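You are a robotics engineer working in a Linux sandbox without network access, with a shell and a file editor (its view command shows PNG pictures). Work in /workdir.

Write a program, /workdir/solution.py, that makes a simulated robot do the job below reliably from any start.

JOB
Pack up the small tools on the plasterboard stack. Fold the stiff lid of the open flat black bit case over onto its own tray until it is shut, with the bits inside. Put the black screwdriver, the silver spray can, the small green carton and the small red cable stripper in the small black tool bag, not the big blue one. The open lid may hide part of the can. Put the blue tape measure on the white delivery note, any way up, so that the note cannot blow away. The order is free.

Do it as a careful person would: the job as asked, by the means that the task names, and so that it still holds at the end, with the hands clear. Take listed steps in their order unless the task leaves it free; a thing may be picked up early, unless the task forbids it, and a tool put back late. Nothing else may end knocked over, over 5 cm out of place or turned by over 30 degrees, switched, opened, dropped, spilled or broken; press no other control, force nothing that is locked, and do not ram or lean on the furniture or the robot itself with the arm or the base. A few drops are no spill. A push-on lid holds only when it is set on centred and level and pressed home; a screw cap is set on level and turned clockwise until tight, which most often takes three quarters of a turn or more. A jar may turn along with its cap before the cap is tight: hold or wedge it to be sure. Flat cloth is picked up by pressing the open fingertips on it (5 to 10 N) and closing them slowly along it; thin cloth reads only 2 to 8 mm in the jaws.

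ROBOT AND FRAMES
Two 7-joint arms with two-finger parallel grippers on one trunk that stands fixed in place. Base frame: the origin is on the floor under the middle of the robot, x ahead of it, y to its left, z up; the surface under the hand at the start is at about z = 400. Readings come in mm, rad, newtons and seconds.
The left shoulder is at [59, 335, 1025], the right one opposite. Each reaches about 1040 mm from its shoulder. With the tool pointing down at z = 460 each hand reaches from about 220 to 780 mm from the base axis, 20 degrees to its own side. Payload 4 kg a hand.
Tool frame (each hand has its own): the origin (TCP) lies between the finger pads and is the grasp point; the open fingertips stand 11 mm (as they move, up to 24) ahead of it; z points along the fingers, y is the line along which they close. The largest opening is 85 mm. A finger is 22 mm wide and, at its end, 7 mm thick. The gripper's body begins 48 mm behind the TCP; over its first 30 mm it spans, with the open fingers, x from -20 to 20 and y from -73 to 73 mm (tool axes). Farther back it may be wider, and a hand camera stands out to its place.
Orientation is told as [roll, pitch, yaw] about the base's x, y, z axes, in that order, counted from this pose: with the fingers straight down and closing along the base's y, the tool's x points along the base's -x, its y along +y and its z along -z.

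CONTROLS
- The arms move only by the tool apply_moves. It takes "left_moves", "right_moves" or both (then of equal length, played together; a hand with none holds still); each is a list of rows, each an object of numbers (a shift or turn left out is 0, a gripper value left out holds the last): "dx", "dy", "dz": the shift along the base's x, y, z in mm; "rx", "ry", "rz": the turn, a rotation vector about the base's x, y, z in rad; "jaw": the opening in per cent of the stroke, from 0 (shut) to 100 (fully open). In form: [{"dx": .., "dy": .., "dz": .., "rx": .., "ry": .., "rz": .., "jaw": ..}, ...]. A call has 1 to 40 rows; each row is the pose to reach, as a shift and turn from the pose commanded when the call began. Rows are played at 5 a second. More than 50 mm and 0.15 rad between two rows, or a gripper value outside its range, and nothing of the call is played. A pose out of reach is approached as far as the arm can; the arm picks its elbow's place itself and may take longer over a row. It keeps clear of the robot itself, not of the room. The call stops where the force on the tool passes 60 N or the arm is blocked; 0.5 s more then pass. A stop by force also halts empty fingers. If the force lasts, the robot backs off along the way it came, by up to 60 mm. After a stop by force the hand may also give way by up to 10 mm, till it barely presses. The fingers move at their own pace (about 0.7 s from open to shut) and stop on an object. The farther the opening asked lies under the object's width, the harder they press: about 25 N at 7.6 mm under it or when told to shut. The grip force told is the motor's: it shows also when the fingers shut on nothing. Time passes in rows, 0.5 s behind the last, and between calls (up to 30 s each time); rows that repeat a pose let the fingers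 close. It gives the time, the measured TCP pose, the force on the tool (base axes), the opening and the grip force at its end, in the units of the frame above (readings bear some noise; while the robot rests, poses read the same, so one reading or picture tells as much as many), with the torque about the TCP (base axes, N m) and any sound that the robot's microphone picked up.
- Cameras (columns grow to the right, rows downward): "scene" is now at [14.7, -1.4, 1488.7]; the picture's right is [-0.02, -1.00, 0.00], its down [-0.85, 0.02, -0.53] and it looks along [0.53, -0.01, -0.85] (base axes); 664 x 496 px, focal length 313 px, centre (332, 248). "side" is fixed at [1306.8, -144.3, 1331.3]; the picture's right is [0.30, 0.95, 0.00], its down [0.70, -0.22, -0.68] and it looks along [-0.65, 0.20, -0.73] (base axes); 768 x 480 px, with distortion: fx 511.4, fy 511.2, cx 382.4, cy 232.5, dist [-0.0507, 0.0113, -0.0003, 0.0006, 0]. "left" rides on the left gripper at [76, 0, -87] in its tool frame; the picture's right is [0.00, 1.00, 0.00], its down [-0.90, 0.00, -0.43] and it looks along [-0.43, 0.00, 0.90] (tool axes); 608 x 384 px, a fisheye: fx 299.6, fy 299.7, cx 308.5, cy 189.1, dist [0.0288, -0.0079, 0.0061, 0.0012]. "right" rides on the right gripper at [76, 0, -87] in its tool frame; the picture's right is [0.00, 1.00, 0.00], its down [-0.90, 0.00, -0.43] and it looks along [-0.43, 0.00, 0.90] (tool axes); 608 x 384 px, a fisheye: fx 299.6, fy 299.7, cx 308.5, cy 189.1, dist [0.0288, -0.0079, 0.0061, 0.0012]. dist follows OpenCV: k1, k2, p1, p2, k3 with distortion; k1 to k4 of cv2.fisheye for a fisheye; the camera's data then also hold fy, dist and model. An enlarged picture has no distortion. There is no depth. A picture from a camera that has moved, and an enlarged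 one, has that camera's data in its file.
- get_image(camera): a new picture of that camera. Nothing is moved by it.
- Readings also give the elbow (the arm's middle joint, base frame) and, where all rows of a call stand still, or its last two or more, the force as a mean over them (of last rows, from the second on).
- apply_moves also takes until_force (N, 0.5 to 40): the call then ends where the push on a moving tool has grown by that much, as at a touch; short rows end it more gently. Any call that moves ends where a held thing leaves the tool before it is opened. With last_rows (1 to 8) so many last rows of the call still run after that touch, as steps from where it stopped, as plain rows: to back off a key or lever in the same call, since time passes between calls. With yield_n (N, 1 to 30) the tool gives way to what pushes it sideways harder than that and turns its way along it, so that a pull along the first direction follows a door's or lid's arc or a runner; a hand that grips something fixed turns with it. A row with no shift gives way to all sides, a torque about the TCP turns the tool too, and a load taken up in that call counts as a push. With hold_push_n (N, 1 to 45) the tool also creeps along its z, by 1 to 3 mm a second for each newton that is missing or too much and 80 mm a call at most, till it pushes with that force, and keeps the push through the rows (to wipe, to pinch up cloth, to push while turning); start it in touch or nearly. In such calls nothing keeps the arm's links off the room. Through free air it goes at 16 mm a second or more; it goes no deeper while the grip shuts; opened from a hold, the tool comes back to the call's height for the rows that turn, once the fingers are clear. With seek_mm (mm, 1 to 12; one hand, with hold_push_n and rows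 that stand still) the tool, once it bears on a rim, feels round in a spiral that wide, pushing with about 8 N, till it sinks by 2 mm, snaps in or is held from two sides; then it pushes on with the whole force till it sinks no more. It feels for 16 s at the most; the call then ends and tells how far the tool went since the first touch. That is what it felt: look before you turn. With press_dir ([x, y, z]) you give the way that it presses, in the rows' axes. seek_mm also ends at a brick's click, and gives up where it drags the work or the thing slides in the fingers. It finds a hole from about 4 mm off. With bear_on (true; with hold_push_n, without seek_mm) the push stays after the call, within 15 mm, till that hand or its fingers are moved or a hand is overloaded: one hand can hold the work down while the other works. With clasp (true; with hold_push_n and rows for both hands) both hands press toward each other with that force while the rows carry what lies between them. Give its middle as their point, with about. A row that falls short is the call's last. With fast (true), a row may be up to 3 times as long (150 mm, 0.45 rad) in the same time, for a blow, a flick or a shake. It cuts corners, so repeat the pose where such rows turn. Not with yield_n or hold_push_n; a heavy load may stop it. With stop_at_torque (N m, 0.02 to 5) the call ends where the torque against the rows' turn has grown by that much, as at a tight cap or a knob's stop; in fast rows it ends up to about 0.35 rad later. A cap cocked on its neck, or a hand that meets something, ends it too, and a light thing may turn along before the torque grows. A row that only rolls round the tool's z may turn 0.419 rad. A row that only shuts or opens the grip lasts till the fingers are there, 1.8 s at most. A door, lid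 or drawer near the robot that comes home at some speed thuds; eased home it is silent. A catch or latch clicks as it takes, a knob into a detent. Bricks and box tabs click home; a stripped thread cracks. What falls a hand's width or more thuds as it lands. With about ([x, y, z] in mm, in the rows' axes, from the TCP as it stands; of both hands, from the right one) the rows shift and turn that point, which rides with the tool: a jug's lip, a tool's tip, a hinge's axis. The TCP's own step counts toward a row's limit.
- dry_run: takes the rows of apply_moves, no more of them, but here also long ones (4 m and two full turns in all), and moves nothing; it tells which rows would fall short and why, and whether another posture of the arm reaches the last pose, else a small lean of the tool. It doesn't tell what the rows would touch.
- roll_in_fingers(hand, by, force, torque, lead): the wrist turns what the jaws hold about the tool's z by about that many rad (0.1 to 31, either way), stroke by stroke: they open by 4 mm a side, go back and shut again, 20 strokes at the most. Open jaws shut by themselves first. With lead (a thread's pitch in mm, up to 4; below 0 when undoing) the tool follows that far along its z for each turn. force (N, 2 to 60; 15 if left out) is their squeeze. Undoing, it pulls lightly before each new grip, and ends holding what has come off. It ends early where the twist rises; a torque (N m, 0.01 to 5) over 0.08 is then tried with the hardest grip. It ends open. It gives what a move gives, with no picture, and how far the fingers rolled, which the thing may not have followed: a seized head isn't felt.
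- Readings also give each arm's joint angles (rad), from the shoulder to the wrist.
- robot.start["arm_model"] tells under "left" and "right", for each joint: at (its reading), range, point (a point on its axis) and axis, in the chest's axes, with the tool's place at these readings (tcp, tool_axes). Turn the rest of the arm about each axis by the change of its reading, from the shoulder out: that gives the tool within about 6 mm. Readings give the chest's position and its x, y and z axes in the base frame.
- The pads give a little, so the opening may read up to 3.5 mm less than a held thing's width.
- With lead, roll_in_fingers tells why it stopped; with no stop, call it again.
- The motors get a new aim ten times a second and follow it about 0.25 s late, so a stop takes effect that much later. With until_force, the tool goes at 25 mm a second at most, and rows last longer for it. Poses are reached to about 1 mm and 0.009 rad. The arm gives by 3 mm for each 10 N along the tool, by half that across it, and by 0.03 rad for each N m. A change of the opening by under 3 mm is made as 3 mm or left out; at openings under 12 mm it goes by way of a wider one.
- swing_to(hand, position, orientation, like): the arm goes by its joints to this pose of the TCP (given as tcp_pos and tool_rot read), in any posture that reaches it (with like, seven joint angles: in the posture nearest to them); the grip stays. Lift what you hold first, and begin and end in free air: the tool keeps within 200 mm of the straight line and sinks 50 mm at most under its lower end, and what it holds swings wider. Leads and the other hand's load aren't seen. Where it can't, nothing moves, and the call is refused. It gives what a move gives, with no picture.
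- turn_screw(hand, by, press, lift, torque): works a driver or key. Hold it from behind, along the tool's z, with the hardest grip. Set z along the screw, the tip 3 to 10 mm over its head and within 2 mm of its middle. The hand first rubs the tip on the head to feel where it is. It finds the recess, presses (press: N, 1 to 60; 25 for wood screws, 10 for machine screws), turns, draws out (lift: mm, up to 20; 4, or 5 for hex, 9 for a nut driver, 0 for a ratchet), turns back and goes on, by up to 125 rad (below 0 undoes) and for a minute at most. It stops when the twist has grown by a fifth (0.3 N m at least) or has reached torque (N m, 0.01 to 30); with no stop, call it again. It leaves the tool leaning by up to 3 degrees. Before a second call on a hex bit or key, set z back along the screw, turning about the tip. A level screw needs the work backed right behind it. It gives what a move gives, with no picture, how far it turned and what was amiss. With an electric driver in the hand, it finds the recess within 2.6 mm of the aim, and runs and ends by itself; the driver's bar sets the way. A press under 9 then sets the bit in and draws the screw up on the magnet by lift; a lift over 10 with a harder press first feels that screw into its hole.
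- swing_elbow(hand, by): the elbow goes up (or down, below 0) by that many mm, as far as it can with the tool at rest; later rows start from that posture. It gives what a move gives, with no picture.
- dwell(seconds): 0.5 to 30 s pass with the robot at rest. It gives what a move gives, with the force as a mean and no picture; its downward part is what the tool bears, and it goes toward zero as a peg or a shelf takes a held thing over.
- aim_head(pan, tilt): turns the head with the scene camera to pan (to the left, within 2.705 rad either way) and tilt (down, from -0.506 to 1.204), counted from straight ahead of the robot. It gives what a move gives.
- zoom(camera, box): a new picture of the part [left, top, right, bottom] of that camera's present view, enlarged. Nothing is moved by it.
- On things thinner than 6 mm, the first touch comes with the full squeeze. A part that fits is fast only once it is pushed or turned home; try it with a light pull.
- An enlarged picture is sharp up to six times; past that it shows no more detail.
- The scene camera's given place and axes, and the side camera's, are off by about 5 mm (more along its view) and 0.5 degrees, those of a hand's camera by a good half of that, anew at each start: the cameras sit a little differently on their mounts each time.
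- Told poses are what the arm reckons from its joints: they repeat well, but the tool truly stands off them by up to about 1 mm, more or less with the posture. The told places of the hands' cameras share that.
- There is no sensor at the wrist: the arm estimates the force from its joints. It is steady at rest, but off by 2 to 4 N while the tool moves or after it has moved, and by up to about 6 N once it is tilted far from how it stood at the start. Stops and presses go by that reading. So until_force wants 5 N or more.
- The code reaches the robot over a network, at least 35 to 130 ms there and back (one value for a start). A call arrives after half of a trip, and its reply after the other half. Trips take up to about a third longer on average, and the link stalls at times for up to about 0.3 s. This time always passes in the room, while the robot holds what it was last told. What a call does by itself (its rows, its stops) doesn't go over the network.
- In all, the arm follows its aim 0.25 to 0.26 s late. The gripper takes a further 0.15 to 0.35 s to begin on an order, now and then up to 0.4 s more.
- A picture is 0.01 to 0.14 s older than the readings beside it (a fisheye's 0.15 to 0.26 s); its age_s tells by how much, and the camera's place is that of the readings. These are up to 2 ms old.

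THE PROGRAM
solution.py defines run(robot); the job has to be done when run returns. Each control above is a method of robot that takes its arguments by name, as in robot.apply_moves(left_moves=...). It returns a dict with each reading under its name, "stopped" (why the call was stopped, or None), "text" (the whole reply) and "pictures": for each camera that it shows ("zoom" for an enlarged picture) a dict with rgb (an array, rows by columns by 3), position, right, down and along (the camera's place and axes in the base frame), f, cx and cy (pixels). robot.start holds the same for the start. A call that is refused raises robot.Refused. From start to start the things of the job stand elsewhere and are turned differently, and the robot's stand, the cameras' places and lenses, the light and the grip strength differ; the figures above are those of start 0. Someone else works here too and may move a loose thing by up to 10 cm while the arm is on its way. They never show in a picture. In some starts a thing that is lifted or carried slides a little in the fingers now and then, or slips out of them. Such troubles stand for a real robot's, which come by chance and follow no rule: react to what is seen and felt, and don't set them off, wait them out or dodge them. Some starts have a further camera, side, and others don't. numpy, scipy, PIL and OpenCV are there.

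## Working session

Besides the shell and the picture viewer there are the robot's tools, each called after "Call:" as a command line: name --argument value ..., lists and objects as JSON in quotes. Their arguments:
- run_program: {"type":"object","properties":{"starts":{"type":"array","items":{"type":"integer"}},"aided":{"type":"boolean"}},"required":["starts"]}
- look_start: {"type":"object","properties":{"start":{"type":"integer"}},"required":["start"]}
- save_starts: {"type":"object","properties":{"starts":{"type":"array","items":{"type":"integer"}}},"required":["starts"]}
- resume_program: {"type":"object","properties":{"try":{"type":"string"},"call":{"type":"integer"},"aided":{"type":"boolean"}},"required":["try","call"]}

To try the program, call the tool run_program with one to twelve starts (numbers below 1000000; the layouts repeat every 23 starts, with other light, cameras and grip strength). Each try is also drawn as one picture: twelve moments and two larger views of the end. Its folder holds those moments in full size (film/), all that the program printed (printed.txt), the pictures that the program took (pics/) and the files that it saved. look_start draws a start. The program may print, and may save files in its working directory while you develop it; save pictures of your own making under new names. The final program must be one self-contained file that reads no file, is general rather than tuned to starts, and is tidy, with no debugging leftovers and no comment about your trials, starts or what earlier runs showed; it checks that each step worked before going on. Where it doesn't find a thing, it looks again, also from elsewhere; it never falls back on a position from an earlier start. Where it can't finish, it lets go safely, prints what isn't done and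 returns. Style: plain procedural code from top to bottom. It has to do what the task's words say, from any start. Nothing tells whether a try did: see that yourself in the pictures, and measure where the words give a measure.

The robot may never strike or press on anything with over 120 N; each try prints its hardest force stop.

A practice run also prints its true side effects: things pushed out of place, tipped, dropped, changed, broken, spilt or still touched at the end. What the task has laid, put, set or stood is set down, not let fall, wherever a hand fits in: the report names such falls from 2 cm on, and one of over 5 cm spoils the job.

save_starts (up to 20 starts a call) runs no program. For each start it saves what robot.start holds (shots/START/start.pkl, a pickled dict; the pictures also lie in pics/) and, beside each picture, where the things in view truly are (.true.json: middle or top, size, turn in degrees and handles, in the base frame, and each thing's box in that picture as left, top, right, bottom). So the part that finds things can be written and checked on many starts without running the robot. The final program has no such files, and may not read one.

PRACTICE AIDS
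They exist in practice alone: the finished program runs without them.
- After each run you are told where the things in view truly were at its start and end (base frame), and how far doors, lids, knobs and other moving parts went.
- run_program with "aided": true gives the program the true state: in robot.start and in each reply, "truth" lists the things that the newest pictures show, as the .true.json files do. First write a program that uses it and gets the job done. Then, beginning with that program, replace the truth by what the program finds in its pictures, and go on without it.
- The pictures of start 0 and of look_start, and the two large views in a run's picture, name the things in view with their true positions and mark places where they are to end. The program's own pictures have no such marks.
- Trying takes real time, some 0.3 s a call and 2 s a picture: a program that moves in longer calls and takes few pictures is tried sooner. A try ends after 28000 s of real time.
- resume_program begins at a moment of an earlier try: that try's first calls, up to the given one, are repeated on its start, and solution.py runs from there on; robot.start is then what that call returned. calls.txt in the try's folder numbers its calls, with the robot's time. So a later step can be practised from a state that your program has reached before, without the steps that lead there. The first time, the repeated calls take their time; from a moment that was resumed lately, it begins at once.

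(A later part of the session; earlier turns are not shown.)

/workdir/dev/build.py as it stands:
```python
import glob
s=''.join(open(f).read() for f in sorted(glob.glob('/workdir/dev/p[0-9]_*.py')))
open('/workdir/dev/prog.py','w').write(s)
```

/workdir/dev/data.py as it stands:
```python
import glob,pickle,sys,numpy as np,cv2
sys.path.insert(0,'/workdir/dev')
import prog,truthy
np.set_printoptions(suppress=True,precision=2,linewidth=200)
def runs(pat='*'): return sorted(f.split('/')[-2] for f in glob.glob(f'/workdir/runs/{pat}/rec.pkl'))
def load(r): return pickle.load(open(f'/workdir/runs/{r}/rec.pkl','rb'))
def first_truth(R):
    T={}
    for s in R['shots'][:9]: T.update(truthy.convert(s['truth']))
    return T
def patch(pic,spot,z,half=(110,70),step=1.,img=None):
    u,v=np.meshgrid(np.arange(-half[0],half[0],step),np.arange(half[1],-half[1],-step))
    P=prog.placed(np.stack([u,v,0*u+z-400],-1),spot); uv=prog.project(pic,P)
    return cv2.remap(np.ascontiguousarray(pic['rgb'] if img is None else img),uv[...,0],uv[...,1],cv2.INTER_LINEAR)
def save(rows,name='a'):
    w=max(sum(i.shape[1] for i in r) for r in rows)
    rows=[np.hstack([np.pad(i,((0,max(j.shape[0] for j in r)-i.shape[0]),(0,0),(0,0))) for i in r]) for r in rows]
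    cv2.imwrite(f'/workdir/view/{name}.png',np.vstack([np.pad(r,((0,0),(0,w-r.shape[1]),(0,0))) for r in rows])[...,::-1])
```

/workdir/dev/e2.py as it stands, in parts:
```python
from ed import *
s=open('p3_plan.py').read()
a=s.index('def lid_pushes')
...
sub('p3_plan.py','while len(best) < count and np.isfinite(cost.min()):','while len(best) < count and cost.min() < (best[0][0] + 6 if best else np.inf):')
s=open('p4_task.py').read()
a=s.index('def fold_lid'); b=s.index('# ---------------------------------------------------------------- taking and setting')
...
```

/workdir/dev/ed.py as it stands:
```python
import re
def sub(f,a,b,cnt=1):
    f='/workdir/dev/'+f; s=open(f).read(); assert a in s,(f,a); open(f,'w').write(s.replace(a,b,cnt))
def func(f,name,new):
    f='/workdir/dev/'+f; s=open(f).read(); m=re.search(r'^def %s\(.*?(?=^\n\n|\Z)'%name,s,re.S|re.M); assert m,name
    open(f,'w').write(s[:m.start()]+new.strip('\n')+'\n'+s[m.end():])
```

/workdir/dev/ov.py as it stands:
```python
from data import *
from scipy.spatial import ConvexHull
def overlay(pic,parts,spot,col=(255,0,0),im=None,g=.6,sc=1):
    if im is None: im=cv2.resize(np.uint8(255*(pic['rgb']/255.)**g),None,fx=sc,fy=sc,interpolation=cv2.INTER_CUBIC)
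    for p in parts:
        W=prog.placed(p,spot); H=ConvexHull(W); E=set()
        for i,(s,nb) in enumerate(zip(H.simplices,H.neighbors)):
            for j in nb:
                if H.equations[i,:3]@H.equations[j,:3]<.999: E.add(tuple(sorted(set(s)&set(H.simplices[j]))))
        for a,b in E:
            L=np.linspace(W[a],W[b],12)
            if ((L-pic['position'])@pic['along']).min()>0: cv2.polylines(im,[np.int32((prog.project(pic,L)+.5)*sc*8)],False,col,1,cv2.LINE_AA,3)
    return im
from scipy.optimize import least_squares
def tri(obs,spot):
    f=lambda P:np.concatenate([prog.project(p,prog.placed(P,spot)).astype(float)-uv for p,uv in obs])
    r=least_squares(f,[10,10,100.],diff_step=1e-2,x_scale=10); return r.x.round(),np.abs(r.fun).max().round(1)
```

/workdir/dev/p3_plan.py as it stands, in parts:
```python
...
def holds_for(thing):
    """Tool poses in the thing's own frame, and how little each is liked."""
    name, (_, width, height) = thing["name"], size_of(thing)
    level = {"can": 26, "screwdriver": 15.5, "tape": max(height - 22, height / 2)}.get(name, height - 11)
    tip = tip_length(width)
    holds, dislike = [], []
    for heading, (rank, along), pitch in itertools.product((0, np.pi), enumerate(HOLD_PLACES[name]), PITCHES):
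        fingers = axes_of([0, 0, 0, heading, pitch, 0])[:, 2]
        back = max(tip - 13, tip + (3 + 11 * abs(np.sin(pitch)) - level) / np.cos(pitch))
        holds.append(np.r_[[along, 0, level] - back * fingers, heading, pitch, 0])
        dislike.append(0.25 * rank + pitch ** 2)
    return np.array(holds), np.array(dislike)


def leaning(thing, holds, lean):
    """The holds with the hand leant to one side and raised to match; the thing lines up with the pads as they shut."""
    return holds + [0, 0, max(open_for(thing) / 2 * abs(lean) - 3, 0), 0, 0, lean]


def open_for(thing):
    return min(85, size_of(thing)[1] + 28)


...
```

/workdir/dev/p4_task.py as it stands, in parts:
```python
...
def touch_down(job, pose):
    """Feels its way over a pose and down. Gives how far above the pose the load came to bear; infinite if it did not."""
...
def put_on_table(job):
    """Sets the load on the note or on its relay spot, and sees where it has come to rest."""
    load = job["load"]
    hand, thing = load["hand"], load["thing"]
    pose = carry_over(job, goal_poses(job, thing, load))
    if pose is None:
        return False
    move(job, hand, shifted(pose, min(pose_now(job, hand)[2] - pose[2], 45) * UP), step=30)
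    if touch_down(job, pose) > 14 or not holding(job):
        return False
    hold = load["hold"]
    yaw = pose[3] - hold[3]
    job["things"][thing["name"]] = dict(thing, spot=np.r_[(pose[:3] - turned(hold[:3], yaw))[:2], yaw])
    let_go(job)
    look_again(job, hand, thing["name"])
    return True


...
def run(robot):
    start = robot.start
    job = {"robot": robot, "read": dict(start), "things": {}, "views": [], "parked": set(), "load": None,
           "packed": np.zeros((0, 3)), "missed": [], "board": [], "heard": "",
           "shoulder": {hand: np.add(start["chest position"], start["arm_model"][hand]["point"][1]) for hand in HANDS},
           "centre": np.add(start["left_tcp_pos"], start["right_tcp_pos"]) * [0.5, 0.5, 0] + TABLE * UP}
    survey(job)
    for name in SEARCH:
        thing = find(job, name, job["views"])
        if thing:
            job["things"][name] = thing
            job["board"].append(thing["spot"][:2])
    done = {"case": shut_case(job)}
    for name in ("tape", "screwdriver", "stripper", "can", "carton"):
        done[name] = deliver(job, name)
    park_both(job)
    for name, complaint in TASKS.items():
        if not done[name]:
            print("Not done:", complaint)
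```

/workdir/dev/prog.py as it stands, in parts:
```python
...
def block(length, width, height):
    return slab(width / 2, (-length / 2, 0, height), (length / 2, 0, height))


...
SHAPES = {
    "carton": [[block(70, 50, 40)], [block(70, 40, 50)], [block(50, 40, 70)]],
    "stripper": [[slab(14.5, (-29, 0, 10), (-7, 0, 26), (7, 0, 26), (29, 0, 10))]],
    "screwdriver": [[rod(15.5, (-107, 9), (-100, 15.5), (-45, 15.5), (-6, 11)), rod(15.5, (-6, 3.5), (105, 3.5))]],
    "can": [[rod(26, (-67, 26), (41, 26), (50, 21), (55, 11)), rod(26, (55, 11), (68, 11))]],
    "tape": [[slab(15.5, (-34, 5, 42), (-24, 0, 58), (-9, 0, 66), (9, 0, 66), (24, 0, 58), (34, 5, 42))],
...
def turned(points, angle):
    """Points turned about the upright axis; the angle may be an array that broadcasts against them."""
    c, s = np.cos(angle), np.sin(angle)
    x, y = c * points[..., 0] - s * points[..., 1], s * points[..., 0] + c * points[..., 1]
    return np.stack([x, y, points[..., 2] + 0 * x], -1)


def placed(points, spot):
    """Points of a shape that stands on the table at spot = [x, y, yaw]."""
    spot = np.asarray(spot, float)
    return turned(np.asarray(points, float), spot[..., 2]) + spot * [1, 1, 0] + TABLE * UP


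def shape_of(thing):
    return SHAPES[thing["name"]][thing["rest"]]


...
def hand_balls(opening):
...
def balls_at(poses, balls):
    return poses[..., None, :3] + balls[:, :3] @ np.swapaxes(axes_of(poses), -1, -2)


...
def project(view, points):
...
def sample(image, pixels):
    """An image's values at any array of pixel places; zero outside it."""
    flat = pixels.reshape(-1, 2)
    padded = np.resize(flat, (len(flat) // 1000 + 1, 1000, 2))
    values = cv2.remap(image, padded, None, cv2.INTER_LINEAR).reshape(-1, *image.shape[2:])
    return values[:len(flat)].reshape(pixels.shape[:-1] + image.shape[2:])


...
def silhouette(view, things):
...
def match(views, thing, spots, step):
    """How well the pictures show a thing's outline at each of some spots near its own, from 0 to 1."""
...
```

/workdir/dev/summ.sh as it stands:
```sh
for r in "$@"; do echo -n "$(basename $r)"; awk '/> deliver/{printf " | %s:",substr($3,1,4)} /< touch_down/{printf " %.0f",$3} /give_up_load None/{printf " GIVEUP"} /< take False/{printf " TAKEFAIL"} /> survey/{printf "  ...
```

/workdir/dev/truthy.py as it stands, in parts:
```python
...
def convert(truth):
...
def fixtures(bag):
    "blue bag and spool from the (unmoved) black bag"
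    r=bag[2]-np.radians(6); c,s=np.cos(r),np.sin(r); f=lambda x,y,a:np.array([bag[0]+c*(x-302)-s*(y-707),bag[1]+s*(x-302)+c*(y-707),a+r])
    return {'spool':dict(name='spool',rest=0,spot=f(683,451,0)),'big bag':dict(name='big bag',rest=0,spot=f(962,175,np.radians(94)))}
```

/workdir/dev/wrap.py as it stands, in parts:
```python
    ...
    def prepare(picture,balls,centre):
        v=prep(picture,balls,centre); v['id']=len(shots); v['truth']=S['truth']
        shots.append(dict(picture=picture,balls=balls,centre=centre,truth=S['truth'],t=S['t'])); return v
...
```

Call:
run_program --starts '[13,21,22,2]' --aided true

```text
start 13: the program ran to its end; ended at 391 s after 224 calls; force stops 0; side effects: cable stripper was let fall 3 cm into its place; picture: runs/013_start13/film.png
truly, at the start (base frame, mm): bit case lid middle [679.0, -213.0, 468.0], turned to 100.0 degrees (shut 0.0, open 110.0); flat screwdriver middle [508.0, 94.0, 415.0], turned -144.0 degrees; small tool bag top [819.0, 322.0, 421.0], turned -39.0 degrees; silicone spray can middle [843.0, -230.0, 426.0], turned -81.0 degrees; cable stripper middle [740.0, 121.0, 413.0], turned -46.0 degrees; panel pins box middle [438.0, -316.0, 420.0], turned 54.0 degrees; tape measure middle [700.0, -370.0, 433.0], turned -136.0 degrees; delivery note middle [474.0, -78.0, 400.0], its own corners [[383.0, -84.0, 400.0], [450.0, -165.0, 400.0], [564.0, -71.0, 400.0], [498.0, 10.0, 400.0]], 100% lying open; coiled wire offcut middle [660.0, 223.0, 402.0]; sheath scrap middle [677.0, 30.0, 403.0], turned -25.0 degrees; blue wire offcut middle [648.0, 290.0, 409.0]
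truly, at the end (base frame, mm): bit case lid middle [640.0, -147.0, 419.0], turned to -0.0 degrees (shut 0.0, open 110.0); flat screwdriver middle [794.0, 304.0, 452.0], turned 168.0 degrees; small tool bag top [819.0, 322.0, 421.0], turned -39.0 degrees; silicone spray can middle [779.0, 353.0, 464.0], turned -104.0 degrees; cable stripper middle [864.0, 378.0, 436.0], turned -48.0 degrees; panel pins box middle [889.0, 323.0, 473.0], turned 114.0 degrees; tape measure middle [474.0, -78.0, 434.0], turned -140.0 degrees; delivery note middle [474.0, -78.0, 400.0], its own corners [[383.0, -84.0, 400.0], [450.0, -165.0, 400.0], [564.0, -71.0, 400.0], [498.0, 10.0, 400.0]], 100% lying open
truly, parts that move: bit case lid turns from 0 (shut) to 110 (open) degrees: 100 at the start, -0 to 101.6 on the way, -0 at the end

start 21: the program ran to its end; ended at 329 s after 188 calls; force stops 0; side effects: none; picture: runs/013_start21/film.png
truly, at the start (base frame, mm): bit case lid middle [679.0, -72.0, 468.0], turned to 100.0 degrees (shut 0.0, open 110.0); flat screwdriver middle [542.0, 213.0, 415.0], turned 142.0 degrees; small tool bag top [819.0, 463.0, 421.0], turned -39.0 degrees; silicone spray can middle [843.0, -89.0, 426.0], turned -81.0 degrees; cable stripper middle [772.0, 202.0, 413.0], turned -56.0 degrees; panel pins box middle [556.0, -133.0, 420.0], turned 101.0 degrees; tape measure middle [394.0, -115.0, 433.0], turned 102.0 degrees; delivery note middle [474.0, 64.0, 400.0], its own corners [[383.0, 57.0, 400.0], [450.0, -24.0, 400.0], [564.0, 70.0, 400.0], [498.0, 151.0, 400.0]], 100% lying open; frame sealant cartridge middle [716.0, -451.0, 570.0], turned -5.0 degrees
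truly, at the end (base frame, mm): bit case lid middle [641.0, -3.0, 419.0], turned to -0.0 degrees (shut 0.0, open 110.0); flat screwdriver middle [838.0, 464.0, 460.0], turned -19.0 degrees; small tool bag top [819.0, 463.0, 421.0], turned -39.0 degrees; silicone spray can middle [818.0, 544.0, 462.0], turned 41.0 degrees; cable stripper middle [831.0, 439.0, 436.0], turned -22.0 degrees; panel pins box middle [884.0, 442.0, 482.0], turned 152.0 degrees; tape measure middle [475.0, 64.0, 434.0], turned 99.0 degrees; delivery note middle [474.0, 63.0, 400.0], its own corners [[383.0, 57.0, 400.0], [450.0, -24.0, 400.0], [564.0, 70.0, 400.0], [497.0, 151.0, 400.0]], 100% lying open
truly, parts that move: bit case lid turns from 0 (shut) to 110 (open) degrees: 100 at the start, -0 to 101.4 on the way, -0 at the end

start 22: the program ran to its end; ended at 359 s after 195 calls; force stops 0; side effects: none; picture: runs/013_start22/film.png
truly, at the start (base frame, mm): bit case lid middle [644.0, -178.0, 468.0], turned to 100.0 degrees (shut 0.0, open 110.0); flat screwdriver middle [486.0, 101.0, 415.0], turned 120.0 degrees; small tool bag top [784.0, 357.0, 421.0], turned -39.0 degrees; silicone spray can middle [808.0, -195.0, 426.0], turned -81.0 degrees; cable stripper middle [725.0, 79.0, 413.0], turned 23.0 degrees; panel pins box middle [295.0, -248.0, 420.0], turned 122.0 degrees; tape measure middle [541.0, -361.0, 433.0], turned 146.0 degrees; delivery note middle [438.0, -42.0, 400.0], its own corners [[348.0, -49.0, 400.0], [415.0, -130.0, 400.0], [529.0, -36.0, 400.0], [462.0, 45.0, 400.0]], 100% lying open
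truly, at the end (base frame, mm): bit case lid middle [606.0, -111.0, 419.0], turned to -0.0 degrees (shut 0.0, open 110.0); flat screwdriver middle [760.0, 349.0, 446.0], turned 160.0 degrees; small tool bag top [784.0, 357.0, 421.0], turned -39.0 degrees; silicone spray can middle [700.0, 357.0, 462.0], turned 44.0 degrees; cable stripper middle [830.0, 400.0, 436.0], turned -32.0 degrees; panel pins box middle [858.0, 354.0, 478.0], turned -69.0 degrees; tape measure middle [438.0, -42.0, 434.0], turned 159.0 degrees; delivery note middle [438.0, -42.0, 400.0], its own corners [[348.0, -49.0, 400.0], [415.0, -130.0, 400.0], [529.0, -36.0, 400.0], [462.0, 45.0, 400.0]], 100% lying open
truly, parts that move: bit case lid turns from 0 (shut) to 110 (open) degrees: 100 at the start, -0 to 101.4 on the way, -0 at the end

start 2: the program ran to its end; ended at 281 s after 164 calls; force stops 0; side effects: none; picture: runs/013_start2/film.png
truly, at the start (base frame, mm): bit case lid middle [581.0, 229.0, 468.0], turned to 100.0 degrees (shut 0.0, open 110.0); flat screwdriver middle [300.0, 350.0, 415.0], turned 0.0 degrees; small tool bag top [302.0, 707.0, 421.0], turned 6.0 degrees; silicone spray can middle [709.0, 334.0, 426.0], turned -36.0 degrees; cable stripper middle [504.0, 537.0, 413.0], turned -100.0 degrees; panel pins box middle [352.0, -57.0, 420.0], turned -163.0 degrees; tape measure middle [536.0, 68.0, 433.0], turned -78.0 degrees; delivery note middle [340.0, 180.0, 400.0], its own corners [[281.0, 111.0, 400.0], [385.0, 101.0, 400.0], [399.0, 249.0, 400.0], [295.0, 259.0, 400.0]], 100% lying open; earth wire spool middle [683.0, 451.0, 436.0], turned 0.0 degrees
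truly, at the end (base frame, mm): bit case lid middle [505.0, 243.0, 419.0], turned to -0.0 degrees (shut 0.0, open 110.0); flat screwdriver middle [302.0, 704.0, 434.0], turned 2.0 degrees; small tool bag top [302.0, 707.0, 421.0], turned 6.0 degrees; silicone spray can middle [256.0, 722.0, 473.0], turned 81.0 degrees; cable stripper middle [341.0, 718.0, 436.0], turned 178.0 degrees; panel pins box middle [372.0, 728.0, 476.0], turned -8.0 degrees; tape measure middle [340.0, 180.0, 434.0], turned -66.0 degrees; delivery note middle [340.0, 180.0, 400.0], its own corners [[280.0, 112.0, 400.0], [385.0, 101.0, 400.0], [399.0, 249.0, 400.0], [295.0, 259.0, 400.0]], 100% lying open
truly, parts that move: bit case lid turns from 0 (shut) to 110 (open) degrees: 100 at the start, -0 to 100.9 on the way, -0 at the end
```

```bash
cd /workdir; sh dev/summ.sh runs/013_*; sed -n '/> drag_clear/,/< drag_clear/p' runs/013_start13/log.txt | cut -c1-200;  sed -n '/> deliver stri/,/< deliver/p' runs/013_start13/log.txt | sed -n '/> put_in_bag/,$p' | grep -v "> touch" | cut -c1-130
```

```text
013_start13 S case:True | tape: 16 25 GIVEUP S 0 | scre: 31 21 | stri: 38 38 39 | can: 7 30 | cart: 60
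013_start2 S case:True | tape: 1 | scre: 11 | stri: 28 31 14 | can: 29 | cart: 40 39
013_start21 S case:True | tape: 0 | scre: 28 25 | stri: 44 48 47 | can: 0 41 | cart: 40
013_start22 S case:True | tape: 1 | scre: 31 22 | stri: 30 30 49 38 30 | can: 2 32 | cart: 50
    > put_in_bag
       > carry_over
          #143 226s apply left n=13 [796.0, 374.0, 659.0] w 33.6 42.0 F [-1.0, 0.5, -0.6] J [-0.1, 1.3, -0.3, 0.9, 0.7, 0.8, 0.1]
       < carry_over [795.88 372.89 449.02  -0.47   0.14   0.28] cpu 0.0
       find bag [29] (array([819.  , 322.  ,  -0.68]), 0, 0) true (array([819.  , 322.  ,  -0.68]), 0) 0.0s
          #146 233s apply left n=31 [796.0, 372.0, 514.0] w 32.4 41.3 F [0.2, 1.1, 0.2] J [-0.1, 1.6, -0.3, 0.7, 0.7, 0.7, 0.1]
          #147 236s apply left n=28 [796.0, 373.0, 487.0] w 32.4 41.8 F [-0.4, 0.6, -0.5] J [-0.1, 1.7, -0.3, 0.6, 0.7, 0.7, 0.1] 
       < touch_down 37.8774558928248 cpu 0.0
       #148 237s apply left n=2 [795.0, 373.0, 522.0] w 32.4 41.7 F [-0.5, 0.6, 0.1] J [-0.1, 1.6, -0.3, 0.7, 0.7, 0.7, 0.1]
          #150 240s apply left n=12 [780.0, 353.0, 513.0] w 32.4 41.4 F [-1.0, 1.2, -0.4] J [-0.2, 1.7, -0.5, 0.5, 0.5, 0.9, 0.2]
          #151 243s apply left n=28 [780.0, 353.0, 486.0] w 32.4 41.8 F [-0.6, -0.4, 1.3] J [-0.1, 1.7, -0.5, 0.4, 0.5, 0.9, 0.2] 
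       < touch_down 37.887957718326675 cpu 0.0
       #152 244s apply left n=2 [780.0, 354.0, 522.0] w 32.4 42.2 F [-0.5, -0.3, -1.0] J [-0.2, 1.7, -0.4, 0.5, 0.5, 0.9, 0.2]
          #154 249s apply left n=21 [838.0, 344.0, 512.0] w 32.4 41.6 F [0.5, 0.5, -0.1] J [-0.1, 1.7, -0.3, 0.6, 0.7, 0.6, 0.5]
          #155 252s apply left n=27 [838.0, 345.0, 488.0] w 32.4 41.8 F [-0.9, 1.0, -0.1] J [-0.1, 1.7, -0.4, 0.5, 0.7, 0.6, 0.6] 
       < touch_down 38.80516747017941 cpu 0.0
       #156 254s apply left n=1 [838.0, 345.0, 488.0] w 46.4 0.1 F [-0.3, 0.9, 0.5] J [-0.1, 1.7, -0.4, 0.5, 0.7, 0.6, 0.6]
       #157 256s apply left n=8 [838.0, 345.0, 660.0] w 46.4 0.0 F [-0.4, 0.5, 0.1] J [-0.1, 1.4, -0.3, 0.8, 0.7, 0.7, 0.5]
       #158 257s apply left n=1 [837.0, 345.0, 659.0] w 85.2 0.0 F [-0.8, 0.6, 1.0] J [-0.1, 1.4, -0.3, 0.8, 0.7, 0.7, 0.5]
    < put_in_bag True cpu 0.2
 < deliver True cpu 6.2
```

```bash
cd /workdir; sed -n '/> deliver tape/,/< deliver/p' runs/013_start13/log.txt | grep -v "> " | cut -c1-200 | sed -n '1,32p'; sed -n '/> deliver stri/,/< take/p' runs/013_start13/log.txt | cut -c1-170
```

```text
          dry: right hand would fall short: row 22, 23 (row 22: joint 7 at its end (1 is at the shoulder); short by 4.0 mm and 0.436 rad; another posture of the arm reaches the last pos
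       < choose_plan ('right', 6.1, array([ 2.52, -0.  , 53.39,  3.14,  0.26]), np.float64(-0.17), None) cpu 0.9
       #45 82s apply right n=18 [698.0, -372.0, 655.0] w 85.2 0.0 F [0.0, -0.2, 0.4] J [-0.2, 1.1, -0.2, 1.4, 0.4, 0.3, 0.6]
       find tape [12] (array([ 700.  , -370.  ,   -2.37]), 0, 0) true (array([ 700.  , -370.  ,   -2.37]), 0) 0.0s
       < choose_plan ('right', 5.9, array([ 2.52, -0.  , 53.39,  3.14,  0.26]), np.float64(-0.17), None) cpu 0.1
       #49 84s apply right n=1 [698.0, -372.0, 655.0] w 59.2 0.2 F [0.0, -0.1, 0.3] J [-0.2, 1.1, -0.2, 1.4, 0.4, 0.3, 0.6]
       #50 86s apply right n=6 [699.0, -372.0, 495.0] w 59.2 0.1 F [-0.9, -0.8, -0.1] J [-0.2, 1.5, -0.2, 1.3, 0.4, 0.1, 0.6]
       find tape [13] (array([ 700.  , -370.  ,   -2.37]), 0, 0) true (array([ 700.  , -370.  ,   -2.37]), 0) 0.0s
       #52 88s apply right n=9 [698.0, -372.0, 456.0] w 59.2 0.1 F [-0.7, 1.6, 1.4] J [-0.2, 1.6, -0.2, 1.2, 0.4, 0.1, 0.6]
       #53 90s apply right n=1 [698.0, -372.0, 457.0] w 32.0 42.0 F [-0.3, 1.2, 3.1] J [-0.2, 1.6, -0.2, 1.2, 0.4, 0.1, 0.6]
       #54 91s apply right n=5 [697.0, -372.0, 481.0] w 32.0 41.9 F [-2.3, -2.0, -3.2] J [-0.2, 1.5, -0.2, 1.2, 0.4, 0.1, 0.6]
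    < take True cpu 1.2
          #56 95s apply right n=17 [476.0, -80.0, 478.0] w 32.0 42.0 F [0.8, -2.2, -1.5] J [0.0, 1.6, -0.6, 1.4, 0.8, 0.5, 1.4]
       < carry_over [475.6  -79.94 453.39   2.26   0.26   0.  ] cpu 0.0
       #57 96s apply right n=2 [476.0, -80.0, 478.0] w 32.0 42.0 F [0.8, -2.0, -1.8] J [0.0, 1.6, -0.6, 1.4, 0.8, 0.5, 1.4]
          #58 98s apply right n=3 [476.0, -80.0, 479.0] w 32.0 41.5 F [0.4, -1.2, -2.1] J [0.0, 1.6, -0.6, 1.4, 0.8, 0.5, 1.4]
          #59 99s apply right n=15 [477.0, -80.0, 469.0] w 32.0 41.7 F [-0.3, -2.3, -1.5] J [0.0, 1.6, -0.6, 1.4, 0.8, 0.5, 1.4] stopped in row 6 (right hand): the force on the tool changed by as much
       < touch_down 16.008930530394935 cpu 0.0
    < put_on_table False cpu 0.0
             dry: right hand would fall short: row 16, 17, 18, 19 (row 16: joint 7 at its end (1 is at the shoulder); short by 9.0 mm and 1.693 rad; another posture of the arm reaches the 
             #62 104s apply right n=17 [585.0, 18.0, 478.0] w 32.0 42.2 F [0.3, -1.8, -0.2] J [0.6, 1.5, 0.0, 1.2, -0.0, 0.2, -0.1]
          < carry_over [585.82  17.87 453.39   0.52   0.26   0.  ] cpu 0.0
          #63 105s apply right n=2 [585.0, 17.0, 478.0] w 32.0 41.9 F [-0.9, -1.8, -0.3] J [0.6, 1.5, 0.0, 1.2, -0.0, 0.2, -0.1]
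             #64 106s apply right n=3 [586.0, 18.0, 478.0] w 32.0 41.6 F [-1.0, -2.6, -0.7] J [0.6, 1.5, 0.0, 1.2, -0.0, 0.2, -0.1]
             #65 107s apply right n=14 [586.0, 18.0, 478.0] w 32.0 42.0 F [0.3, -1.4, 1.6] J [0.6, 1.5, 0.0, 1.2, -0.0, 0.2, -0.1] stopped in row 2 (right hand): the force on the tool changed by as mu
          < touch_down 24.508930530394935 cpu 0.0
       < put_on_table False cpu 0.0
       #66 108s apply right n=1 [586.0, 18.0, 478.0] w 46.4 0.1 F [1.0, -1.0, -1.0] J [0.6, 1.5, 0.0, 1.2, -0.0, 0.2, -0.1]
       #67 110s apply right n=6 [586.0, 17.0, 578.0] w 46.4 0.0 F [0.8, -1.5, -0.4] J [0.6, 1.3, 0.0, 1.4, -0.0, 0.2, -0.1]
       #68 112s apply right n=1 [586.0, 17.0, 578.0] w 85.2 0.0 F [0.8, -1.5, -0.4] J [0.6, 1.3, 0.0, 1.4, -0.0, 0.2, -0.1]
    < give_up_load None cpu 0.2
       #69 115s apply right n=15 [428.0, -294.0, 860.0] w 85.2 0.1 F [1.0, -0.3, 0.5] J [0.6, 0.3, 0.5, 2.4, -0.1, 0.2, -0.3]
 > deliver stripper
    > take stripper
       > choose_plan
       < choose_plan ('left', 6.3, array([ 6.28,  0.  , 27.21,  0.  ,  0.14]), np.float64(0.35), None) cpu 2.9
       #132 211s apply left n=10 [744.0, 117.0, 630.0] w 85.2 0.1 F [0.4, 1.5, 0.2] J [0.3, 1.3, -0.3, 1.0, 0.8, 0.7, -0.1]
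       find stripper [27] (array([740. , 121. ,  -0.8]), 0, 0) true (array([740. , 121. ,  -0.8]), 0) 0.0s
       > choose_plan
       < choose_plan ('left', 6.2, array([ 6.28,  0.  , 27.21,  0.  ,  0.14]), np.float64(0.35), None) cpu 2.8
       #136 216s apply left n=1 [744.0, 117.0, 630.0] w 57.2 0.0 F [0.2, 1.5, -0.4] J [0.3, 1.3, -0.3, 1.0, 0.8, 0.7, -0.1]
       #137 218s apply left n=6 [744.0, 116.0, 455.0] w 57.2 0.0 F [-0.4, 0.4, 0.5] J [0.3, 1.7, -0.2, 0.7, 0.9, 0.6, -0.1]
       find stripper [28] (array([740. , 121. ,  -0.8]), 0, 0) true (array([740. , 121. ,  -0.8]), 0) 0.0s
       #139 220s apply left n=6 [744.0, 116.0, 434.0] w 57.2 0.1 F [0.8, 0.4, -0.2] J [0.3, 1.8, -0.2, 0.6, 0.8, 0.6, -0.1]
       #140 221s apply left n=1 [745.0, 116.0, 435.0] w 34.0 42.0 F [0.6, -0.6, 0.6] J [0.3, 1.8, -0.2, 0.6, 0.8, 0.6, -0.1]
       #141 223s apply left n=5 [743.0, 116.0, 461.0] w 33.6 41.5 F [-0.2, 2.2, -0.7] J [0.3, 1.7, -0.2, 0.7, 0.9, 0.6, -0.2]
    < take True cpu 6.0
```

```bash
cd /workdir/dev; cat > e3.py <<'E'
from ed import *
sub('p4_task.py','touch_down(job, pose) > 14','touch_down(job, pose) > 45')
sub('p4_task.py','("tape", "screwdriver", "stripper", "can", "carton")','("tape", "stripper", "screwdriver", "can", "carton")')
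sub('p3_plan.py','''level = {"can": 26, "screwdriver": 15.5, "tape": max(height - 22, height / 2)}.get(name, height - 11)''','''level = {"can": 26, "screwdriver": 15.5, "stripper": 20, "tape": max(height - 22, height / 2)}.get(name, height - 11)''')
func('p3_plan.py','leaning','''
def leaning(thing, holds, lean):
    """The holds with the hand leant to one side, and raised if need be to clear the table."""
    leant, balls = holds + [0, 0, 0, 0, 0, lean], hand_balls(open_for(thing))
    leant[:, 2] += np.maximum(2 + balls[:, 3] - balls_at(leant, balls)[..., 2], 0).max(1)
    return leant
''')
sub('data.py',"for s in R['shots'][:9]: T.update(truthy.convert(s['truth']))","for i in R['finds'][0]['views']: T.update(truthy.convert(R['shots'][i]['truth']))")
sub('data.py',"def runs(pat='*'): return sorted(f.split('/')[-2] for f in glob.glob(f'/workdir/runs/{pat}/rec.pkl'))","def runs(pat='01*'): return sorted(f.split('/')[-2] for p in pat.split(',') for f in glob.glob(f'/workdir/runs/{p}/rec.pkl'))")
E
python3 e3.py; python3 build.py
cat > c2.py <<'E'
from ov import *
rows=[]
for r in ['013_start21','013_start2']:
    R=load(r); T=first_truth(R); T.update(truthy.fixtures(T['bag']['spot'])); row=[]
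    ids=[5,4,2]
    for i in ids:
        pic=R['shots'][i]['picture']; im=None
        for n in ('bag','big bag','spool'): im=overlay(pic,prog.shape_of(T[n]),T[n]['spot'],im=im)
        row.append(im)
    rows.append(row)
save([[rows[0][k],rows[1][k]] for k in range(3)])
E
python3 c2.py
```

```text
(no output)
```

View /workdir/view/a.png

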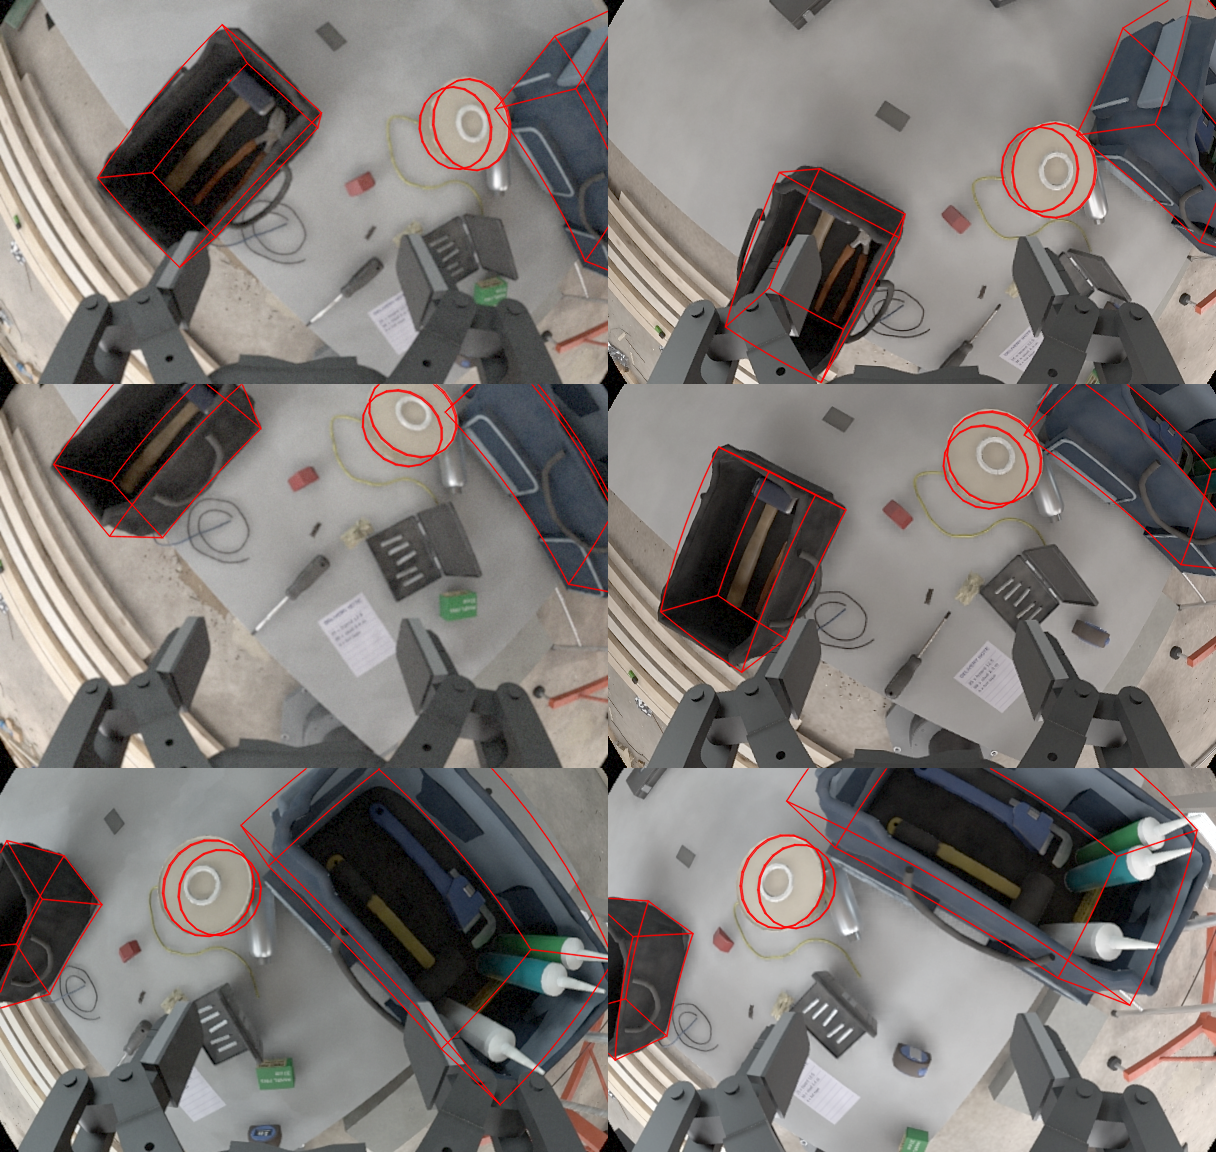

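```bash
cd /workdir/dev; sed -i 's/f(962,175,np.radians(94))/f(963,155,np.radians(94))/' truthy.py; cat > fit.py <<'E'
from data import *
import multiprocessing as mp
cv2.setNumThreads(1)
def tub(c,*levels):
    return np.array([[sx*(l-dx),sy*(w-dy),z] for z,l,w in levels for sx in(-1,1) for sy in(-1,1) for dx,dy in((c,0),(0,c))],float)
def go(name):
    D=[]
    for r in runs('01[23]*')+runs('011*')[::2]:
        R=load(r); T=first_truth(R); T.update(truthy.fixtures(T['bag']['spot']))
        V=[prog.prepare(s['picture'],s['balls'],s['centre']) for s in [R['shots'][i] for i in R['finds'][0]['views']] if s['picture'].get('model')=='fisheye']
        V=[dict({k:v[k] for k in v if k not in('cues','off','rgb')},blurred={},layers=[np.dstack([v['cues'][name],v['plain'],v['seen']]),v['edges']]) for v in V]
        D.append((V,T[name]))
    p=np.array([0,0,0,15,140,90,100,150,97,185,148,92.]) if name=='bag' else np.array([0,0,0,25,255,150,110,260,165,235,255,140.])
    def f(p,step):
        prog.SHAPES[name]=[[tub(p[3],(0,*p[4:6]),p[6:9],p[9:12])]]; s=0
        for V,t in D:
            spot=t['spot']+prog.turned(np.r_[p[:2],0],t['spot'][2])+[0,0,p[2]/200]
            s+=prog.match(V,dict(t,spot=spot),spot[None],step)[0]
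        return s/len(D)
    for step,d in((10,8),(6,4),(5,2),(4,2)):
        best=f(p,step)
        for it in range(4):
            for i in range(len(p)):
                for sg in(1,-1):
                    q=p.copy(); q[i]+=sg*d*(3 if i==6 else 1); v=f(q,step)
                    if v>best: best,p=v,q; break
        print(name,step,p,round(best,3),flush=True)
with mp.Pool(2) as P: P.map(go,['bag','big bag'])
E
time python3 fit.py
```

```text
bag 10 [  8.  -8.  -8.   7. 156.  90. 100. 150.  97. 193. 148.  92.] 0.43
big bag 10 [ -8.   8.  -8.  33. 255. 158. 158. 260. 165. 243. 255. 148.] 0.31
bag 6 [  4.  -8.  -4.  19. 156.  90. 100. 158.  97. 201. 152.  92.] 0.402
big bag 6 [ -8.   8. -12.  33. 259. 154. 170. 256. 165. 247. 255. 148.] 0.264
bag 5 [  4.  -8.  -2.  19. 156.  92. 112. 158.  99. 201. 150.  92.] 0.4
big bag 5 [ -6.   8. -12.  33. 259. 152. 170. 260. 163. 247. 255. 150.] 0.263
bag 4 [  4.  -8.  -2.  19. 156.  92. 112. 158.  99. 201. 150.  92.] 0.4
big bag 4 [ -6.   8. -12.  33. 259. 152. 170. 260. 163. 247. 255. 150.] 0.263
real	0m19.880s
user	0m32.566s
sys	0m2.977s
```

```bash
cd /workdir/dev; cat > c3.py <<'E'
from ov import *
rows=[]
for r,ids in (('013_start21',[5,4]),('013_start2',[4,3]),('012_start20',[5])):
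    R=load(r); T=first_truth(R); row=[]
    ids=ids+[f['views'][0] for f in R['finds'][10:] if f['name']=='bag'][:3-len(ids)]
    for i in ids:
        pic=R['shots'][i]['picture']
        p=patch(pic,T['bag']['spot'],590,(200,150),step=.8); p=np.uint8(255*(p/255.)**.45)
        cv2.rectangle(p,(int((200-132)/.8),int(70/.8)),(int(332/.8),int(230/.8)),(255,0,0),1)
        c=prog.turned(pic['position']-np.r_[T['bag']['spot'][:2],0],-T['bag']['spot'][2]); cv2.putText(p,str(c.round()),(4,14),0,.5,(255,255,0),1)
        row.append(p)
    rows.append(row)
save(rows)
E
python3 c3.py
```

```text
(no output)
```

View /workdir/view/a.png

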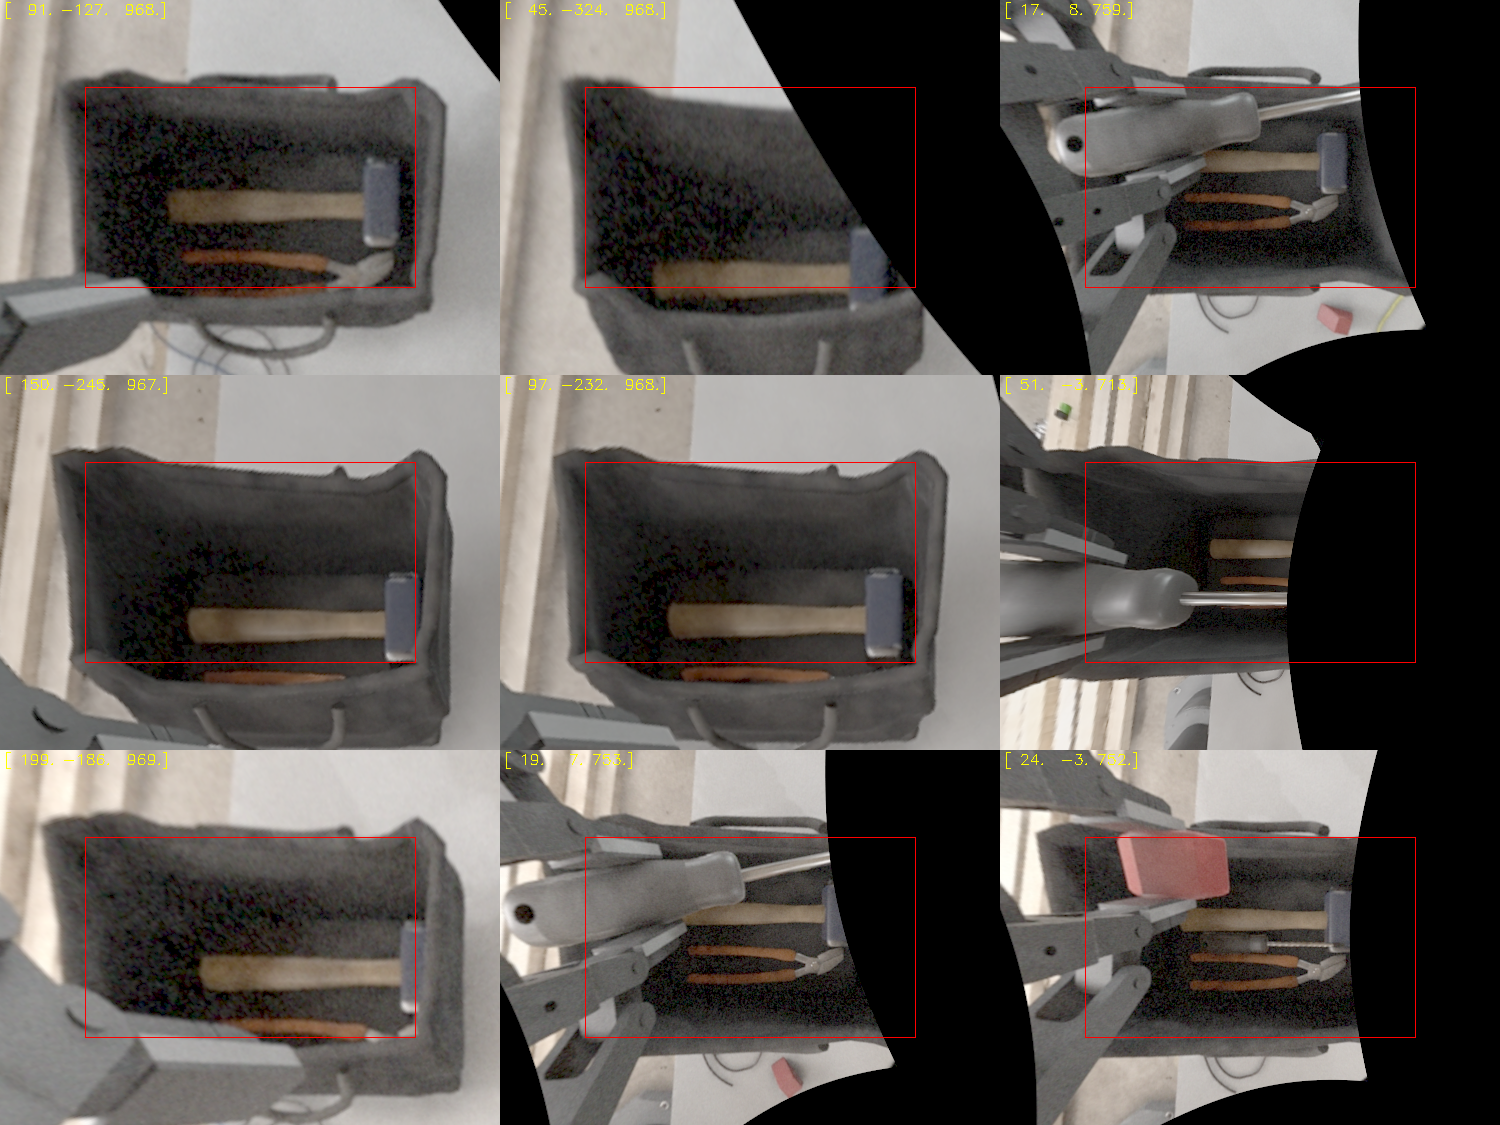

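```bash
cd /workdir/dev; cat > fit.py <<'E'
from data import *
import multiprocessing as mp
cv2.setNumThreads(1)
def bag(p):
    waist,w1,t1,end,w2,t2,bl,bw,bz=p[3:]
    mid=[[x,s*w1,z] for x in(-waist,waist) for s in(-1,1) for z in(0,t1)]
    e=np.array([[x,s*w,z] for x,w,t in((waist,w1,t1),(end,w2,t2)) for s in(-1,1) for z in(0,t)],float)
    belly=prog.block(2*bl,2*bw,bz)
    return [np.array(mid,float),e,e*[-1,1,1],belly]
def go(name):
    D=[]
    for r in runs('01[23]*')+runs('011*')[::2]:
        R=load(r); T=first_truth(R); T.update(truthy.fixtures(T['bag']['spot']))
        sets=[(R['finds'][0]['views'],T[name])]+[(f['views'],f['truth']) for f in R['finds'][10:] if f['name']==name and f['near']][:1]
        for ids,t in sets:
          V=[prog.prepare(s['picture'],s['balls'],s['centre']) for s in [R['shots'][i] for i in ids] if s['picture'].get('model')=='fisheye']
          V=[dict({k:v[k] for k in v if k not in('cues','off','rgb')},blurred={},layers=[np.dstack([v['cues'][name],v['plain'],v['seen']]),v['edges']]) for v in V]
          D.append((V,t))
    p=np.array([0,0,0,100,86,172,150,92,198,150,95,100.]) if name=='bag' else np.array([0,0,0,200,145,225,255,145,245,255,165,110.])
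    def f(p,step):
        prog.SHAPES[name]=[bag(p)]; s=0
        for V,t in D:
            spot=t['spot']+prog.turned(np.r_[p[:2],0],t['spot'][2])+[0,0,p[2]/200]
            s+=prog.match(V,dict(t,spot=spot),spot[None],step)[0]*len(V)**.5
        return s/sum(len(V)**.5 for V,t in D)
    for step,d in((10,6),(6,3),(4,2)):
        best=f(p,step)
        for it in range(4):
            for i in range(0 if name!='bag' or step==4 else 3,len(p)):
                for sg in(1,-1):
                    q=p.copy(); q[i]+=sg*d*(3 if i in(3,11) else 1); v=f(q,step)
                    if v>best: best,p=v,q; break
        print(name,step,p,round(best,3),flush=True)
with mp.Pool(2) as P: P.map(go,['bag','big bag'])
E
time python3 fit.py
```

```text
bag 10 [  0.   0.   0.  64. 104. 166. 156.  86. 198. 138. 101. 136.] 0.386
big bag 10 [  0.   0. -12. 128. 157. 219. 249. 139. 263. 255. 159. 128.] 0.305
bag 6 [  0.   0.   0.  64. 104. 166. 156.  86. 198. 138. 101. 136.] 0.329
big bag 6 [  3.   0.  -9. 128. 154. 219. 249. 139. 263. 255. 159. 128.] 0.262
bag 4 [  4.   0.  -2.  64. 106. 166. 152.  90. 198. 146.  97. 142.] 0.345
big bag 4 [  3.   0.  -9. 128. 154. 219. 249. 137. 263. 255. 159. 134.] 0.258
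real	0m50.696s
user	1m27.857s
sys	0m2.732s
```

```bash
cd /workdir/dev; cat > carve.py <<'E'
from data import *
from scipy import ndimage as ni
name=sys.argv[1]; L,W,H,st=(180,130,230,4) if name=='bag' else (310,220,290,6)
G=np.stack(np.meshgrid(np.arange(-L,L+1,st),np.arange(-W,W+1,st),np.arange(0,H,st),indexing='ij'),-1).astype(float)
out=[]
for r in runs('01[123]*'):
    R=load(r); T=first_truth(R); T.update(truthy.fixtures(T['bag']['spot']))
    ids=list(R['finds'][0]['views'])+[f['views'][0] for f in R['finds'][10:] if f['near'] and f['name'] in('bag','stripper','can')][:6]
    P=prog.placed(G,T[name]['spot'])
    for k,i in enumerate(ids):
        s=R['shots'][i]
        if s['picture'].get('model')!='fisheye': continue
        v=prog.prepare(s['picture'],s['balls'],s['centre']); m=ni.binary_fill_holes((v['cues']['tape']>.5)|(v['seen']<.5))
        m|=prog.silhouette(v,[dict(T[name])])*0>0
        inner=prog.SHAPES[name]; prog.SHAPES[name]=[[prog.block(250,130,150) if name=='bag' else prog.block(470,240,200)]]; m|=prog.silhouette(v,[T[name]])>0; prog.SHAPES[name]=inner
        out.append(prog.sample(np.float32(~m),prog.project(v,P))>.5)
n=np.sum(out,0); solid=n<=max(3,len(out)*.03); print(len(out))
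lab,_=ni.label(solid); solid=lab==lab[len(G)//2,G.shape[1]//2,5]
us=range(0,len(G),5); print('u   ',*[f'{G[i,0,0,0]:4.0f}' for i in us])
for k in range(G.shape[2]-1,-1,-4):
    for sg in(1,-1):
        print(f'z{G[0,0,k,2]:3.0f}',*[f'{(sg*G[i,:,k,1][solid[i,:,k]]).max()*sg:4.0f}' if solid[i,:,k].any() else '   .' for i in us],' u:',(sg*G[:,G.shape[1]//2,k,0][solid[:,G.shape[1]//2,k]]).max(initial=0)*sg)
E
python3 carve.py bag
```

```text
176
u    -180 -160 -140 -120 -100  -80  -60  -40  -20    0   20   40   60   80  100  120  140  160  180
z228    .    .    .   54   54   42   38   38   34   30   30   30   34   22   10   38   54    .    .  u: 144.0
z228    .    .    .  -78  -70  -70  -66  -62  -66  -66  -62  -66  -58  -62  -62  -70  -26    .    .  u: -124.0
z212    .    .   70   70   70   58   58   54   50   50   46   46   42   38   30   58   66    .    .  u: 148.0
z212    .    .   34  -78  -78  -82  -78  -74  -78  -74  -74  -74  -66  -66  -70  -78  -50    .    .  u: -136.0
z196    .    .   82   86   86   78   74   70   66   66   66   62   58   54   58   74   78    .    .  u: 152.0
z196    .    .  -82  -86  -86  -90  -86  -86  -86  -86  -82  -82  -78  -74  -78  -86  -86    .    .  u: -144.0
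z180    .    .   94   98   98   90   86   86   86   82   82   78   78   74   78   90   86    .    .  u: 156.0
z180    .    .  -78  -98  -98  -98  -94  -98  -94  -98  -90  -94  -86  -82  -86  -90  -94    .    .  u: -148.0
z164    .    .  106  106  102   98   98  102   98   98   98   98   98   90   90   98   94    .    .  u: 156.0
z164    .    .  -86 -102 -106 -106 -102 -106 -106 -106 -102 -102 -102  -90  -90  -98  -98    .    .  u: -152.0
z148    .  106  114  114  110  106  110  114  110  110  110  110  110   98   98  106  102   46    .  u: 156.0
z148    .  106  -86 -102 -110 -106 -110 -114 -114 -114 -110 -110 -110  -98  -98 -102 -102   22    .  u: -152.0
z132    .  122  122  122  114  114  122  122  122  122  118  122  122  106  106  110  110   58    .  u: 156.0
z132    .   78  -90 -106 -110 -106 -118 -126 -126 -126 -122 -122 -122 -106 -106 -106 -102   18    .  u: -156.0
z116    .  130  130  126  122  126  130  130  130  130  130  130  126  110  114  118  110   66    .  u: 156.0
z116    .  -30  -98 -110 -106 -110 -126 -130 -130 -130 -130 -130 -118 -106 -110 -106 -102   46    .  u: -160.0
z100    .  130  130  130  130  130  130  130  130  130  130  130  130  118  118  122  118  -50    .  u: 156.0
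z100    .  -30  -98 -106 -106 -110 -126 -130 -130 -130 -130 -130 -114 -110 -110 -106 -102  -74    .  u: -160.0
z 84    .  130  130  130  130  130  130  130  130  130  130  130  130  130  126  130  118  -22    .  u: 156.0
z 84    .  -42  -94 -106 -106 -114 -126 -130 -130 -130 -130 -126 -110 -106 -106 -106  -98  -78    .  u: -164.0
z 68    .  130  130  130  130  130  130  130  130  130  130  130  130  130  130  130  114   -2    .  u: 156.0
z 68    .  -58  -94 -102 -106 -114 -122 -126 -126 -126 -126 -122 -110 -106 -106 -106  -98  -70    .  u: -164.0
z 52    .  130  130  130  130  130  130  130  130  130  130  130  130  130  130  130  110   18    .  u: 160.0
z 52    .  -54  -86 -102 -106 -114 -118 -122 -122 -122 -118 -114 -110 -106 -106 -106  -98  -58    .  u: -164.0
z 36    .  130  130  130  130  130  130  130  130  130  130  130  130  130  130  130  110   26    .  u: 160.0
z 36    .  -54  -86 -102 -102 -110 -114 -114 -114 -114 -110 -106 -106 -106 -106 -102  -98  -50    .  u: -164.0
z 20    .  130  130  130  130  130  130  130  130  130  130  130  130  130  130  130  106   30    .  u: 156.0
z 20    .  -50  -94  -98 -102 -102 -110 -110 -102 -106 -102 -106 -102 -102 -102 -102  -98  -34    .  u: -164.0
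z  4    .  130  130  130  130  130  130  130  130  130  130  130  130  130  130  130  110    .    .  u: 156.0
z  4    .  -46  -86  -90  -94  -94 -102 -102  -94  -94  -94  -98  -98  -98  -98  -94  -90    .    .  u: -164.0
```

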